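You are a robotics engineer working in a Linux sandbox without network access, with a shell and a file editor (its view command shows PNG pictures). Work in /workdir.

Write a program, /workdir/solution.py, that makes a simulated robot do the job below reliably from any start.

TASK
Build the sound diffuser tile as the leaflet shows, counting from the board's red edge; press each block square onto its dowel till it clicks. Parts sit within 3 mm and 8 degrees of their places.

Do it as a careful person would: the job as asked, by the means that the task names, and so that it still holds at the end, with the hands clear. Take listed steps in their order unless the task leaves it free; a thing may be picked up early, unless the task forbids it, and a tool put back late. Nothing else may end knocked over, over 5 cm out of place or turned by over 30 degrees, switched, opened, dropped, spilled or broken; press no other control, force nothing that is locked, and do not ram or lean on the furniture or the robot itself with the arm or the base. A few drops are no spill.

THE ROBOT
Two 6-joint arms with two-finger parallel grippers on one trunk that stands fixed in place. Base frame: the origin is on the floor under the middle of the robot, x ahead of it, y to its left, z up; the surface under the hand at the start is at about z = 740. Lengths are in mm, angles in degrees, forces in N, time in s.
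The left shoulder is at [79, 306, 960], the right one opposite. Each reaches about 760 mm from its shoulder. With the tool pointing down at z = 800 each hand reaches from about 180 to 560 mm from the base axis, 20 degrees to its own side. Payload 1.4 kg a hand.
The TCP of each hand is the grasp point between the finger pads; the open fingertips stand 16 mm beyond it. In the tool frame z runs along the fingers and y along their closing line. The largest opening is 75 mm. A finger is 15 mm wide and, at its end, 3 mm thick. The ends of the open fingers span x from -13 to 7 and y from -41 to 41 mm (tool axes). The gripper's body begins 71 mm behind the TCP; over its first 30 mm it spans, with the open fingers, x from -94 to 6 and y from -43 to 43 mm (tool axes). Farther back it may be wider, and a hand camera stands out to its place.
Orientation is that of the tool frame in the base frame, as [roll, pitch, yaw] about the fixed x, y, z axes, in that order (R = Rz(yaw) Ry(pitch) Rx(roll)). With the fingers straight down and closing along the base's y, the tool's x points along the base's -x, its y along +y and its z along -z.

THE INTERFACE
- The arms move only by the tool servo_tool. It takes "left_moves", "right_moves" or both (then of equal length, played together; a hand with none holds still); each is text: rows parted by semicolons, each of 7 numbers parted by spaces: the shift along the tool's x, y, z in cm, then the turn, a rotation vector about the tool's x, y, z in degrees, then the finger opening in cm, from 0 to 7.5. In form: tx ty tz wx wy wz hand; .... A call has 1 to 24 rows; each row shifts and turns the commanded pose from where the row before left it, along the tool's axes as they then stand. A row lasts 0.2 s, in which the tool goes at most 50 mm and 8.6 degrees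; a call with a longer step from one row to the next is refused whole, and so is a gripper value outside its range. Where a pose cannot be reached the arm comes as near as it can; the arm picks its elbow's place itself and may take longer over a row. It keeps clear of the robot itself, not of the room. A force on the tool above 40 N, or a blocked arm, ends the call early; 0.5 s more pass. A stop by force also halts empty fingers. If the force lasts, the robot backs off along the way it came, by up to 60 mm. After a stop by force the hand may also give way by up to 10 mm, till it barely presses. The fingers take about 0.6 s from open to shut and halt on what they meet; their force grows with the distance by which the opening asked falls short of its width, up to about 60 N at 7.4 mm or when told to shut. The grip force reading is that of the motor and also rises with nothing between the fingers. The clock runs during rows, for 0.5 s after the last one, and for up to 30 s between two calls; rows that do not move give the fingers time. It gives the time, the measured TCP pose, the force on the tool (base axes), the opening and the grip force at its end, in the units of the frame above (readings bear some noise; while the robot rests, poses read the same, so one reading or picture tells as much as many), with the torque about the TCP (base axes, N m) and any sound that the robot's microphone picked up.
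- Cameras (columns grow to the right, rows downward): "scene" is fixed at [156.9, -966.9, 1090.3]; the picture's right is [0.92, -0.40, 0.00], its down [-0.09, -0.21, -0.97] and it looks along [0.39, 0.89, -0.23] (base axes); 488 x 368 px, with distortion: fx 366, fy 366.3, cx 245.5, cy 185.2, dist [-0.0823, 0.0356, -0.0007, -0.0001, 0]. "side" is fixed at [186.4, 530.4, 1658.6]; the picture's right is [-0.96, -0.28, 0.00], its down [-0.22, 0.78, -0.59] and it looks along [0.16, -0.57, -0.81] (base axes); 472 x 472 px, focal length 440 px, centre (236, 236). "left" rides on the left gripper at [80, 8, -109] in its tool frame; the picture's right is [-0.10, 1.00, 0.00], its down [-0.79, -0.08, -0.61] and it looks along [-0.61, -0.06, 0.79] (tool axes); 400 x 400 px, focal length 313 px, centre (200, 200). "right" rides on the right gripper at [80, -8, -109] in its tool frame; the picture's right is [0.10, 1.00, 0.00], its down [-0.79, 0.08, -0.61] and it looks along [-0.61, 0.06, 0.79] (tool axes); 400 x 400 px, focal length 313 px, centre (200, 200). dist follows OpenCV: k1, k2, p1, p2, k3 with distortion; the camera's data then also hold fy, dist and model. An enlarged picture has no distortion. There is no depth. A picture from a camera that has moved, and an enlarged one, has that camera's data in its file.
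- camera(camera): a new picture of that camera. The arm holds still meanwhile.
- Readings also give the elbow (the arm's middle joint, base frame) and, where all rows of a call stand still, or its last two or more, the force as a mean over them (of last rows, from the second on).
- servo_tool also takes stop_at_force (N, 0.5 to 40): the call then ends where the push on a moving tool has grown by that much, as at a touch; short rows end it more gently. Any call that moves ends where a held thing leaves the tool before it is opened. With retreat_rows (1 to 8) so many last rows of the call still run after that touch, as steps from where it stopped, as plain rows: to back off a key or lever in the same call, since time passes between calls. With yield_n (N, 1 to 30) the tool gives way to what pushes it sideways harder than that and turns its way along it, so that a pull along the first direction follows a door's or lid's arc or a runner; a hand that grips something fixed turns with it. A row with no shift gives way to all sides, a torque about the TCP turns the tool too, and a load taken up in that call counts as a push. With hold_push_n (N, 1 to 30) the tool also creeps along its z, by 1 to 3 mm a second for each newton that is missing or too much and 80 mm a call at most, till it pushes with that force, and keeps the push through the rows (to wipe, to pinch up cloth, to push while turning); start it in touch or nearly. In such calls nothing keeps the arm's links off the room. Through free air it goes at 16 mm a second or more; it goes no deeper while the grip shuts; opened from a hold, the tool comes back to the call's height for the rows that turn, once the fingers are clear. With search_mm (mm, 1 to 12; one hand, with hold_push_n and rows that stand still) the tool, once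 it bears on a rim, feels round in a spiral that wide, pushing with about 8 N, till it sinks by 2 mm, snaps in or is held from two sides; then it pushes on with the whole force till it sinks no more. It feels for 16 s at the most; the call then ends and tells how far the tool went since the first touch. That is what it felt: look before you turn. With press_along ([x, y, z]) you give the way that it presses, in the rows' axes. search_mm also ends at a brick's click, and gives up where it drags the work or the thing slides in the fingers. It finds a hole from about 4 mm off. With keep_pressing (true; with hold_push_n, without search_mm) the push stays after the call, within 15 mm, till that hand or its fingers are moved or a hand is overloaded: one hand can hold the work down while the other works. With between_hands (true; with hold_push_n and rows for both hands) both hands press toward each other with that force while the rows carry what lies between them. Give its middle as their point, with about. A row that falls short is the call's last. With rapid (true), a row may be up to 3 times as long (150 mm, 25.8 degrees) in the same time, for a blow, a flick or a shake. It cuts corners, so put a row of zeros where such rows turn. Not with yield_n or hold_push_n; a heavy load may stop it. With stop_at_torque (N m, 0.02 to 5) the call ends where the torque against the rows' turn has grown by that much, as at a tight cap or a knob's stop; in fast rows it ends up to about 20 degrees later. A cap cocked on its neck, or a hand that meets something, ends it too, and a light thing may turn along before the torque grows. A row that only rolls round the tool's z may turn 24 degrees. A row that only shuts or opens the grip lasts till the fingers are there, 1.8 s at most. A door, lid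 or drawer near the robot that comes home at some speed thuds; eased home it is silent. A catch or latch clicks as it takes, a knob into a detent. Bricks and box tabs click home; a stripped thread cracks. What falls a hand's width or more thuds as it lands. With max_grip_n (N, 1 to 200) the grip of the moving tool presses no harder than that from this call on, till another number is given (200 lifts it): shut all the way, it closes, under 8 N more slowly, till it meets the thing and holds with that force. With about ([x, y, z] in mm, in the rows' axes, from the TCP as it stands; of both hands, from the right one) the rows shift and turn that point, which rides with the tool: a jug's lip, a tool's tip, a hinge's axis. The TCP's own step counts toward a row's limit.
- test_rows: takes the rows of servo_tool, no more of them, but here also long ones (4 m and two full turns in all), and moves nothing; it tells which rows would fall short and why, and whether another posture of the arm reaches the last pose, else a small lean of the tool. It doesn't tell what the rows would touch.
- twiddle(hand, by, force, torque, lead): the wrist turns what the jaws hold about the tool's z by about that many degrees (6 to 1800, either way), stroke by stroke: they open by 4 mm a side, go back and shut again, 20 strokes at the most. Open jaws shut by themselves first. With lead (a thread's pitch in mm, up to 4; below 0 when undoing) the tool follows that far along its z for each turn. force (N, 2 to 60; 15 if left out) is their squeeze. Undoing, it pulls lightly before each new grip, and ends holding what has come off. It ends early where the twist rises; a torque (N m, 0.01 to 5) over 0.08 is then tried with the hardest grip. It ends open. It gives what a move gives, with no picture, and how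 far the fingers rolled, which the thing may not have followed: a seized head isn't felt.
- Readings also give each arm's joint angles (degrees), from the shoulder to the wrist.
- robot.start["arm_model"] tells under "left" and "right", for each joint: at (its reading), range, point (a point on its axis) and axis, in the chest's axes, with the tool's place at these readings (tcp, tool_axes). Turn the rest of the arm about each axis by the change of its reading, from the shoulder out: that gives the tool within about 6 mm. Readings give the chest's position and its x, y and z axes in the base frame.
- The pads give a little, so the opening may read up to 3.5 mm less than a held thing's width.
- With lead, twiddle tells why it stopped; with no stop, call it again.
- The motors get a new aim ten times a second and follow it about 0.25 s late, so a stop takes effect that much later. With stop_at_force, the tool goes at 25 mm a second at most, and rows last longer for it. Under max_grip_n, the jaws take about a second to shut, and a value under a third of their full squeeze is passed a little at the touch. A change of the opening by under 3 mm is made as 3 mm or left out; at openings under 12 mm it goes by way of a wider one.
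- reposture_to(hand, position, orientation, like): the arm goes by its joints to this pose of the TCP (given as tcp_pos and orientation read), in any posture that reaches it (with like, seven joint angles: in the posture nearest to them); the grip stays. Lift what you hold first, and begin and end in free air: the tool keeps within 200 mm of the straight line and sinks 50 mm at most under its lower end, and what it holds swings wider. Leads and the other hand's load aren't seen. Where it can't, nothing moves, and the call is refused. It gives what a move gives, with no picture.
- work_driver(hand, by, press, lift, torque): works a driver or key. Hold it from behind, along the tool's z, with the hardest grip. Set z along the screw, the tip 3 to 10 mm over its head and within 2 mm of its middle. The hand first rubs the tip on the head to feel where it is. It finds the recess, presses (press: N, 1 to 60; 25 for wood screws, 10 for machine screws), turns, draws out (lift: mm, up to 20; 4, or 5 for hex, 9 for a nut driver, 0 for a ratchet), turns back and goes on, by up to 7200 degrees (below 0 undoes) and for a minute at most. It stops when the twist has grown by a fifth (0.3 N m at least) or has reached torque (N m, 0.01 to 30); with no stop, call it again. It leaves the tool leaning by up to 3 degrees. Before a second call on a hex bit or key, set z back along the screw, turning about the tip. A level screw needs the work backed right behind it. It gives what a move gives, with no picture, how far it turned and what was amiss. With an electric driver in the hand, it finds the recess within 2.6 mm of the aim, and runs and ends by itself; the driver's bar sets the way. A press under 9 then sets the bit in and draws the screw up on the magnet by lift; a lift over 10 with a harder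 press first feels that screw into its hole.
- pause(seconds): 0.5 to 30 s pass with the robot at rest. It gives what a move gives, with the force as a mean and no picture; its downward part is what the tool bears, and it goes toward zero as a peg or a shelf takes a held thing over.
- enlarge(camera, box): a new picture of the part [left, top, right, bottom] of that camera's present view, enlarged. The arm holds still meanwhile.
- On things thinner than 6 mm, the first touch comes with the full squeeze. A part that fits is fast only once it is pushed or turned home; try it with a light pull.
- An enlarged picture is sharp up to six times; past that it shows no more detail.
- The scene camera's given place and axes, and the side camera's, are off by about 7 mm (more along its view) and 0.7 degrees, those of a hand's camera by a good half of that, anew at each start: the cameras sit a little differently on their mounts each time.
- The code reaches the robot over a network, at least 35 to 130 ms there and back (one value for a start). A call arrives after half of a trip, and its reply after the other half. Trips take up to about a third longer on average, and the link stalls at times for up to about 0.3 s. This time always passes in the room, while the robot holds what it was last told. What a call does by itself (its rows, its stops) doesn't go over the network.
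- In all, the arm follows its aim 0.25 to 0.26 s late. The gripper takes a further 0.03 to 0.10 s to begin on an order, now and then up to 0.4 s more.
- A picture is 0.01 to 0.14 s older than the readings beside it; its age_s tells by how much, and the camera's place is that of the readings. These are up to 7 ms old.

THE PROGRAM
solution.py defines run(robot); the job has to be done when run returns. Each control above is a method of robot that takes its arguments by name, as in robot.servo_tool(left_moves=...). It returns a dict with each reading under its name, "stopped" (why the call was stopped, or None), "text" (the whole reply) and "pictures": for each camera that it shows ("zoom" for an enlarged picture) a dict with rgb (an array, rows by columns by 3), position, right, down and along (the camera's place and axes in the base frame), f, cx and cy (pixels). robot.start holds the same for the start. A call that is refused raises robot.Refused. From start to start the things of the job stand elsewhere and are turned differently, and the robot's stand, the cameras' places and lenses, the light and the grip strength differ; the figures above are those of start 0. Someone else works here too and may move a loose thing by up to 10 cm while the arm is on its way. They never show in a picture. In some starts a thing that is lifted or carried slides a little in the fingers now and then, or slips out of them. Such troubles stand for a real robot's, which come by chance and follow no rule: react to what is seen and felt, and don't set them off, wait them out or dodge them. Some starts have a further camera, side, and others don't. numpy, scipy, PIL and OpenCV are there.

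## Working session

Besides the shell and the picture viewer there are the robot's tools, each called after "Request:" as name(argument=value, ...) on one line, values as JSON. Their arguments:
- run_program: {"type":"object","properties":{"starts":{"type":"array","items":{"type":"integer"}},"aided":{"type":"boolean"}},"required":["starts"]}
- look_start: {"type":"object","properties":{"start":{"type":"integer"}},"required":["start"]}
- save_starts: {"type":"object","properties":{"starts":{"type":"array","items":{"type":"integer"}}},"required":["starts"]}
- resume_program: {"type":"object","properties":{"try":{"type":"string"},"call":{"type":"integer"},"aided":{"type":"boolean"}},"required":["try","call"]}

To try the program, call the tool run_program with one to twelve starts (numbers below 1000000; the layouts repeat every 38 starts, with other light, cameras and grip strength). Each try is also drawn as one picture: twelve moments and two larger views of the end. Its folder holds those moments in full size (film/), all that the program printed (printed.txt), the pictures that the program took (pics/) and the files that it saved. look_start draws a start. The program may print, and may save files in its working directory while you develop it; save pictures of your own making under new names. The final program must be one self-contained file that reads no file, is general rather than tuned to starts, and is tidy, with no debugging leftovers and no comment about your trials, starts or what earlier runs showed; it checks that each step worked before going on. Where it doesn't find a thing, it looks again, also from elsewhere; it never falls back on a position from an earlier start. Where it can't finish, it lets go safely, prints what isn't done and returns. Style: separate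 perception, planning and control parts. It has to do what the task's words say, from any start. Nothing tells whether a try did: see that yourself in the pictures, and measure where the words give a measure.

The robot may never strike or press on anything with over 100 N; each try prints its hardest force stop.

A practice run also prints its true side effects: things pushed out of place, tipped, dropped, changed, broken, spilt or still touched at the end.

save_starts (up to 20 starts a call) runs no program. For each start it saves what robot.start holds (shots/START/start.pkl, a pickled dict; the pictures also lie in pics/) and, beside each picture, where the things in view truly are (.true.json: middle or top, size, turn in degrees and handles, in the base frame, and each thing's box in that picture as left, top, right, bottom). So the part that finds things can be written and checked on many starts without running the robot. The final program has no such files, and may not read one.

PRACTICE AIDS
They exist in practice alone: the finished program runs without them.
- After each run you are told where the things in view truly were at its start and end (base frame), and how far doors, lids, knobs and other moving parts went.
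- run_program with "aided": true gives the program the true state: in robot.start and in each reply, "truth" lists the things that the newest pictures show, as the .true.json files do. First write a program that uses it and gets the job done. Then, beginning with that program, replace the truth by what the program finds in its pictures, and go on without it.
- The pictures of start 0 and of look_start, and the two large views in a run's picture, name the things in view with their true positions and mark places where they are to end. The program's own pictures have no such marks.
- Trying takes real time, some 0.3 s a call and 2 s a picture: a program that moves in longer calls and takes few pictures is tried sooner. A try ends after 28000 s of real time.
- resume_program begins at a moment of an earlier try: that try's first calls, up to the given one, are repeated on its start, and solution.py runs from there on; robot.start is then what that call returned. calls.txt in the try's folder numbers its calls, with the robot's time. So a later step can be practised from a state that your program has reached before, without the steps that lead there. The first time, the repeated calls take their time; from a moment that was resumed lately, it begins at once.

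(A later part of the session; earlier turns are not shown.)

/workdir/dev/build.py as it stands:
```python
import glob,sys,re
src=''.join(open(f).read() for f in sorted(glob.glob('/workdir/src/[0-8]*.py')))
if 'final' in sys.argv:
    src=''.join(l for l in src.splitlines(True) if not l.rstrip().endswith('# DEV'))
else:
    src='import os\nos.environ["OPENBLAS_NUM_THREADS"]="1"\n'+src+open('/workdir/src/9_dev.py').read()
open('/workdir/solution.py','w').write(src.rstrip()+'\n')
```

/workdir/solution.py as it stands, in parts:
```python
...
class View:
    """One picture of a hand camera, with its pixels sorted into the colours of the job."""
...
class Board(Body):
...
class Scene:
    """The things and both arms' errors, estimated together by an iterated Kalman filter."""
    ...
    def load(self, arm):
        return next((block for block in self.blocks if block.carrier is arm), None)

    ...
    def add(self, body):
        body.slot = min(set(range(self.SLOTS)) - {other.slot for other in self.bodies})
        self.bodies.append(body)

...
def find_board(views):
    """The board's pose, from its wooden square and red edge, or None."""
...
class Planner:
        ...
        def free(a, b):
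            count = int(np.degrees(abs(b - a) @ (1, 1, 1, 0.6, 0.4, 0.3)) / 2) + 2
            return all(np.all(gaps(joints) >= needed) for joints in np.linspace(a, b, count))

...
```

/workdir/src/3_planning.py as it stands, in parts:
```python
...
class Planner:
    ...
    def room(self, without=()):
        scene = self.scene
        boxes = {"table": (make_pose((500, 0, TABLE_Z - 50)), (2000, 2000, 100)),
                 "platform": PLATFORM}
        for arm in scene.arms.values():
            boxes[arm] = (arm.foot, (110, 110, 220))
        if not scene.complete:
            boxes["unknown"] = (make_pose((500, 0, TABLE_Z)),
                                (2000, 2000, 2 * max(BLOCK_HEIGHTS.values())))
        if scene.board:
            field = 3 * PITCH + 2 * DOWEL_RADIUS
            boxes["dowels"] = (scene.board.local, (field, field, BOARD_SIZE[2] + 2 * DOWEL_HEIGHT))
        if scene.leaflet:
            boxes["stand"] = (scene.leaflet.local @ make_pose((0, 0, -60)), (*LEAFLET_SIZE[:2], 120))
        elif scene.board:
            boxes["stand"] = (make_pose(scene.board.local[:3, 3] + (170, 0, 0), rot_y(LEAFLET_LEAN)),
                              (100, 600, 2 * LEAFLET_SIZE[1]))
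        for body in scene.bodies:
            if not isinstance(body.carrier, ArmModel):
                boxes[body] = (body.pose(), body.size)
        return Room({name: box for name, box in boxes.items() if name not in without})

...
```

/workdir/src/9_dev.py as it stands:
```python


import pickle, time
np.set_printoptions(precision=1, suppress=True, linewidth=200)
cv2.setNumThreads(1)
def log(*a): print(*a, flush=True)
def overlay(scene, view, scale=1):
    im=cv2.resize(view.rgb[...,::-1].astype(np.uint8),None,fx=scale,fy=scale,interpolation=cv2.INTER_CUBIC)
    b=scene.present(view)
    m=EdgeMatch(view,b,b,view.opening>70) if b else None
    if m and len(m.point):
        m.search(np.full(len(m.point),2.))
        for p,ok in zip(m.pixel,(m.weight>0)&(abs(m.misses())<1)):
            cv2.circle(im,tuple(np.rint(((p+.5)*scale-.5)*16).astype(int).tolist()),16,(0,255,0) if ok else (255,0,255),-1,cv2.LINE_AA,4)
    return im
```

View /workdir/view/a.png

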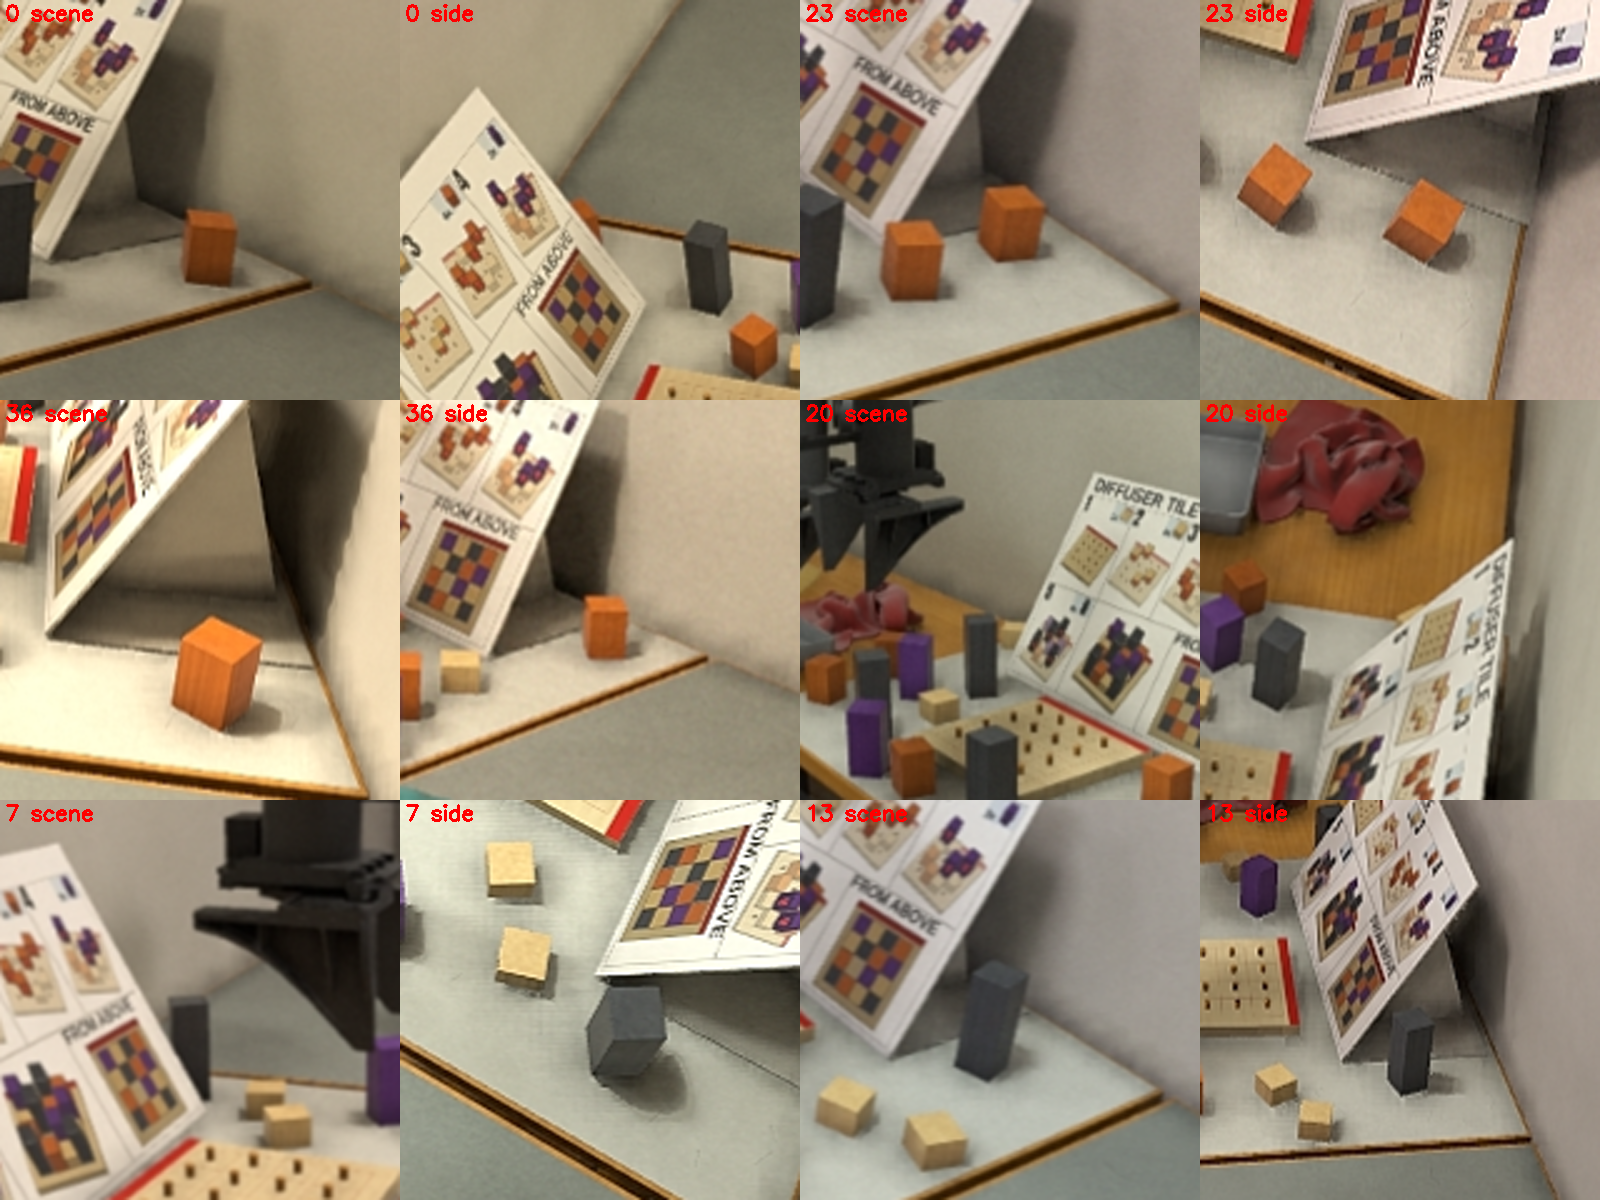

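```bash
cd /workdir; sed -i 's/boxes\["stand"\] = (scene.leaflet.local @ make_pose((0, 0, -60)), (\*LEAFLET_SIZE\[:2\], 120))/boxes["stand"] = (scene.leaflet.local @ make_pose((0, 0, -60)), (300, 297, 120))/' src/3_planning.py; python3 dev/build.py; (python3 dev/t1.py 0 1 4 > /tmp/a.txt 2>&1 & sleep 20; python3 dev/t1.py 6 11 23 > /tmp/b.txt 2>&1; wait); cat /tmp/a.txt /tmp/b.txt | grep -v '^guess' | sed -e 's/ block//g' | awk '{ if ($1==$2) printf "%s %s %s %s %s %s| ",substr($1,1,1),$3,$4,$5,$6,$7; else print "\n" $0}' | grep -v '^$' | cut -c1-500; cat /tmp/a.txt /tmp/b.txt | grep '^guess' | awk '{printf "%s%s ",substr($2,1,1),$NF}'
```

```text
left cal Sighting(area=30150, colour=0.8814200758934021, marks=450, edges=0.8133333333333334)
right cal Sighting(area=40356, colour=0.807159423828125, marks=441, edges=0.9342403628117913)
0 board [ 492.3 -148.8  750. ] [497.0, -151.0, 756.0] 3.3498222827911377 [array([-1.6,  1.2,  6.3]), array([-2.5,  0.4,  8.6])]
[ 726.5 -133.8  871.5] 6.7861175537109375
pbgobgopo-pbgobg [ 722.3 -135.   873. ] 8.019587993621826
16.57968759536743
g [1.4 0.8] 1.3  | g [-0.9 0.9] -0.1  | g [-1.1 -0. ] 0.4 | g [1.9 0.8] -1.3  | p [-0.7 1. ] 0.4 | p [-0.5 1.3] -0.3  | p [0.8 0.6] -0.2  | o [-0.3 -0.2] -0.5  | o [0.3 0.8] -0.2  | o [0.3 2.6] -3.1  | b [ 0.5 -0.8] 0.3 | b [ 0. -0.6] 0.0 | b [ 0.6 -0. ] 0.3| 
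left cal Sighting(area=13716, colour=0.8310865759849548, marks=359, edges=0.21448467966573817)
left cal Sighting(area=19935, colour=0.7772952318191528, marks=388, edges=0.12886597938144329)
left cal Sighting(area=15552, colour=0.7314669489860535, marks=363, edges=0.12396694214876033)
left cal Sighting(area=13698, colour=0.7069722414016724, marks=332, edges=0.12349397590361445)
left cal Sighting(area=31293, colour=0.5664851665496826, marks=398, edges=0.10050251256281408)
left cal Sighting(area=38106, colour=0.5403844714164734, marks=385, edges=0.08311688311688312)
left cal Sighting(area=21159, colour=0.695305347442627, marks=353, edges=0.1529745042492918)
left cal Sighting(area=28575, colour=0.5383117198944092, marks=400, edges=0.0825)
left cal Sighting(area=22896, colour=0.6971997618675232, marks=398, edges=0.0678391959798995)
right cal Sighting(area=15759, colour=0.580626368522644, marks=338, edges=0.1804733727810651)
right cal Sighting(area=27135, colour=0.5975556969642639, marks=364, edges=0.22802197802197802)
right cal Sighting(area=25236, colour=0.5669563412666321, marks=383, edges=0.19843342036553524)
right cal Sighting(area=23787, colour=0.6375604271888733, marks=385, edges=0.23116883116883116)
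right cal Sighting(area=22914, colour=0.6042618751525879, marks=362, edges=0.23480662983425415)
right cal Sighting(area=20160, colour=0.596360445022583, marks=387, edges=0.20671834625322996)
right cal Sighting(area=36225, colour=0.6990389227867126, marks=282, edges=0.46808510638297873)
right cal Sighting(area=22284, colour=0.5907843112945557, marks=337, edges=0.24629080118694363)
right cal Sighting(area=26046, colour=0.578049898147583, marks=398, edges=0.2236180904522613)
right cal Sighting(area=31023, colour=0.5877013802528381, marks=395, edges=0.26329113924050634)
left fw0 Sighting(area=7200, colour=0.6908803582191467, marks=134, edges=0.08955223880597014)
left fw1 Sighting(area=6705, colour=0.7186083197593689, marks=119, edges=0.15126050420168066)
right fw0 Sighting(area=19170, colour=0.5223391056060791, marks=379, edges=0.22691292875989447)
right fw1 Sighting(area=13896, colour=0.522544801235199, marks=275, edges=0.24363636363636362)
1 board [ 449.6 -163.   750. ] [372.0, -85.0, 756.0] 3.716672658920288 [array([-1.6,  1.2,  3.9]), array([-0.3, -1.9,  5.5])]
Traceback (most recent call last):
  File "/workdir/dev/t1.py", line 15, in <module>
    p=find_leaflet(views,sc.board); print(p[:3,3],time.time()-t0)
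                                          ~^^^^^^
TypeError: 'NoneType' object is not subscriptable
left cal Sighting(area=33327, colour=0.9495838284492493, marks=463, edges=0.91792656587473)
right cal Sighting(area=31635, colour=0.8575150966644287, marks=475, edges=0.36)
right cal Sighting(area=37476, colour=0.8552274703979492, marks=444, edges=0.34684684684684686)
right cal Sighting(area=30366, colour=0.8867616057395935, marks=438, edges=0.3926940639269406)
right cal Sighting(area=25128, colour=0.9085075855255127, marks=416, edges=0.3317307692307692)
right cal Sighting(area=41661, colour=0.9302883148193359, marks=483, edges=0.37681159420289856)
right cal Sighting(area=40617, colour=0.8666778206825256, marks=446, edges=0.3789237668161435)
right cal Sighting(area=42705, colour=0.8279843330383301, marks=455, edges=0.4043956043956044)
right cal Sighting(area=31995, colour=0.9302207827568054, marks=449, edges=0.35412026726057905)
right cal Sighting(area=37755, colour=0.9333068132400513, marks=475, edges=0.3642105263157895)
right fw0 Sighting(area=18054, colour=0.8747945427894592, marks=350, edges=0.3457142857142857)
right fw1 Sighting(area=14310, colour=0.8450469970703125, marks=266, edges=0.37218045112781956)
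6 board [439.3 -44.  750. ] [415.0, -40.0, 756.0] 4.448707103729248 [array([ 5. , -2.1, -1.5]), array([-2.6, -3.8, -0.5])]
[644.8 -49.  873.7] 9.20207166671753
pbgobgopo-pbgobg [647.3 -47.4 872.7] 10.845969438552856
17.39646029472351
g [1.4 0.6] -0.5  | b [1.5 1.9] -0.0  | b [-18.1 1.5] -0.6  | 
beige dowel board [ 14.  -61.5] -0.8
left cal Sighting(area=27306, colour=0.8568999767303467, marks=439, edges=0.8200455580865603)
right cal Sighting(area=47646, colour=0.8492552042007446, marks=449, edges=0.18262806236080179)
right cal Sighting(area=43605, colour=0.7933294773101807, marks=451, edges=0.17738359201773837)
right cal Sighting(area=39312, colour=0.794094443321228, marks=485, edges=0.1360824742268041)
right cal Sighting(area=42102, colour=0.7968732118606567, marks=439, edges=0.17539863325740318)
right cal Sighting(area=36594, colour=0.7847724556922913, marks=449, edges=0.1714922048997773)
right cal Sighting(area=43452, colour=0.8128191232681274, marks=450, edges=0.1711111111111111)
right cal Sighting(area=46737, colour=0.8392333388328552, marks=427, edges=0.18032786885245902)
right cal Sighting(area=47619, colour=0.8254420161247253, marks=466, edges=0.15665236051502146)
right cal Sighting(area=40527, colour=0.7657656669616699, marks=481, edges=0.14345114345114346)
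right cal Sighting(area=43227, colour=0.8087044954299927, marks=441, edges=0.12018140589569161)
right fw0 Sighting(area=20736, colour=0.7539393305778503, marks=404, edges=0.15346534653465346)
right fw1 Sighting(area=18702, colour=0.7081292271614075, marks=292, edges=0.0821917808219178)
11 board [ 435.9 -157.1  750. ] [458.0, -140.0, 756.0] 3.4617676734924316 [array([ 4. , -1. , -5.2]), array([-5.5,  2.5,  6.1])]
[ 653.4 -142.1  873.7] 8.340681076049805
Traceback (most recent call last):
  File "/workdir/dev/t1.py", line 18, in <module>
    sc.board.dowels=find_dowels(sc,views); plan=read_plan(sc,views); print(''.join(plan.get(c,'-')[0] for c in CELLS),sc.leaflet.local[:3,3],time.time()-t0)
                                                                           ~~~~~~~^^^^^^^^^^^^^^^^^^^^^^^^^^^^^^^^^^^
  File "/workdir/dev/t1.py", line 18, in <genexpr>
    sc.board.dowels=find_dowels(sc,views); plan=read_plan(sc,views); print(''.join(plan.get(c,'-')[0] for c in CELLS),sc.leaflet.local[:3,3],time.time()-t0)
                                                                                   ^^^^^^^^
AttributeError: 'NoneType' object has no attribute 'get'
g0.89 g0.86 g0.75 g0.67 p0.56 p0.81 p0.74 o0.3 o0.57 o0.72 o0.57 b0.94 b0.97 b0.88 b0.21 b0.0 b0.21 b0.18 b0.12 g0.97 g0.0 g0.27 g0.48 g0.54 g0.21 g0.14 g0.36 p0.11 p0.54 p0.31 o0.34 o0.34 o0.09 o0.51 b0.83 b0.5 b0.4 b0.69 b0.68 
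```

View /workdir/view/a.png

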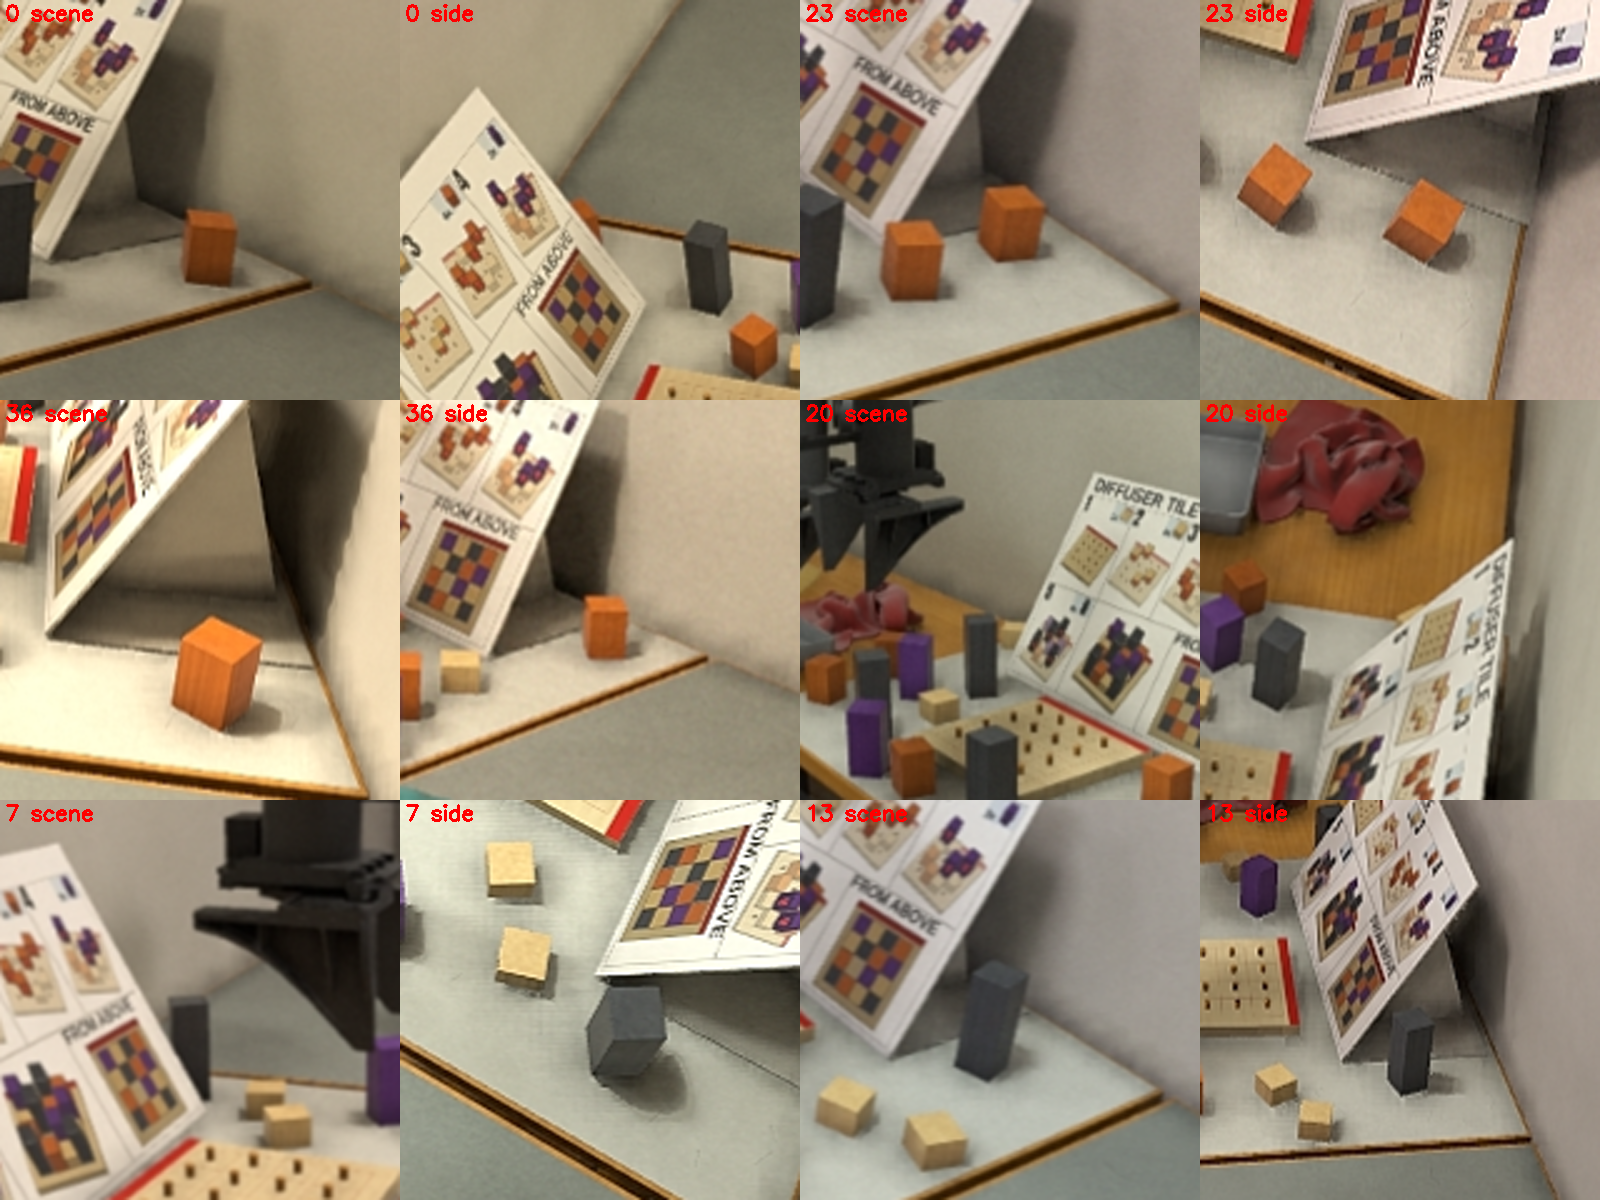

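```bash
cd /workdir; cat >> src/9_dev.py <<'E'
PAL=np.array([(120,200,230),(0,120,255),(200,0,150),(50,50,50),(0,0,220),(0,160,0),(255,255,255)],np.float32)
def classes(view): return (view.colours@PAL*(0.5+0.5*view.free[...,None])).astype(np.uint8)
def sheet(ims,cols,name='/workdir/view/a.png'):
    ims=list(ims)
    while len(ims)%cols: ims.append(ims[0]*0)
    cv2.imwrite(name,np.vstack([np.hstack(ims[i:i+cols]) for i in range(0,len(ims),cols)]))
E
python3 dev/build.py; cat > /tmp/x.py <<'E'
import sys; sys.path.insert(0,'/workdir')
from solution import *
ims=[]
for s in (0,1,4,6,11,23):
    D=pickle.load(open(f'runs/006_start{s}/log.pkl','rb')); st=pickle.load(open(f'shots/{s}/start.pkl','rb'))
    sc=Scene(st)
    e=sorted(D['log'],key=lambda e:e['tag']!='cal')[0]
    v=View(sc.arms[e['h']],e['pic'],75.)
    sc.board=Board(find_board([v])); sc.add(sc.board)
    ims+=[overlay(sc,v),classes(v)]
sheet(ims,4)
E
python3 /tmp/x.py
```

```text
(no output)
```

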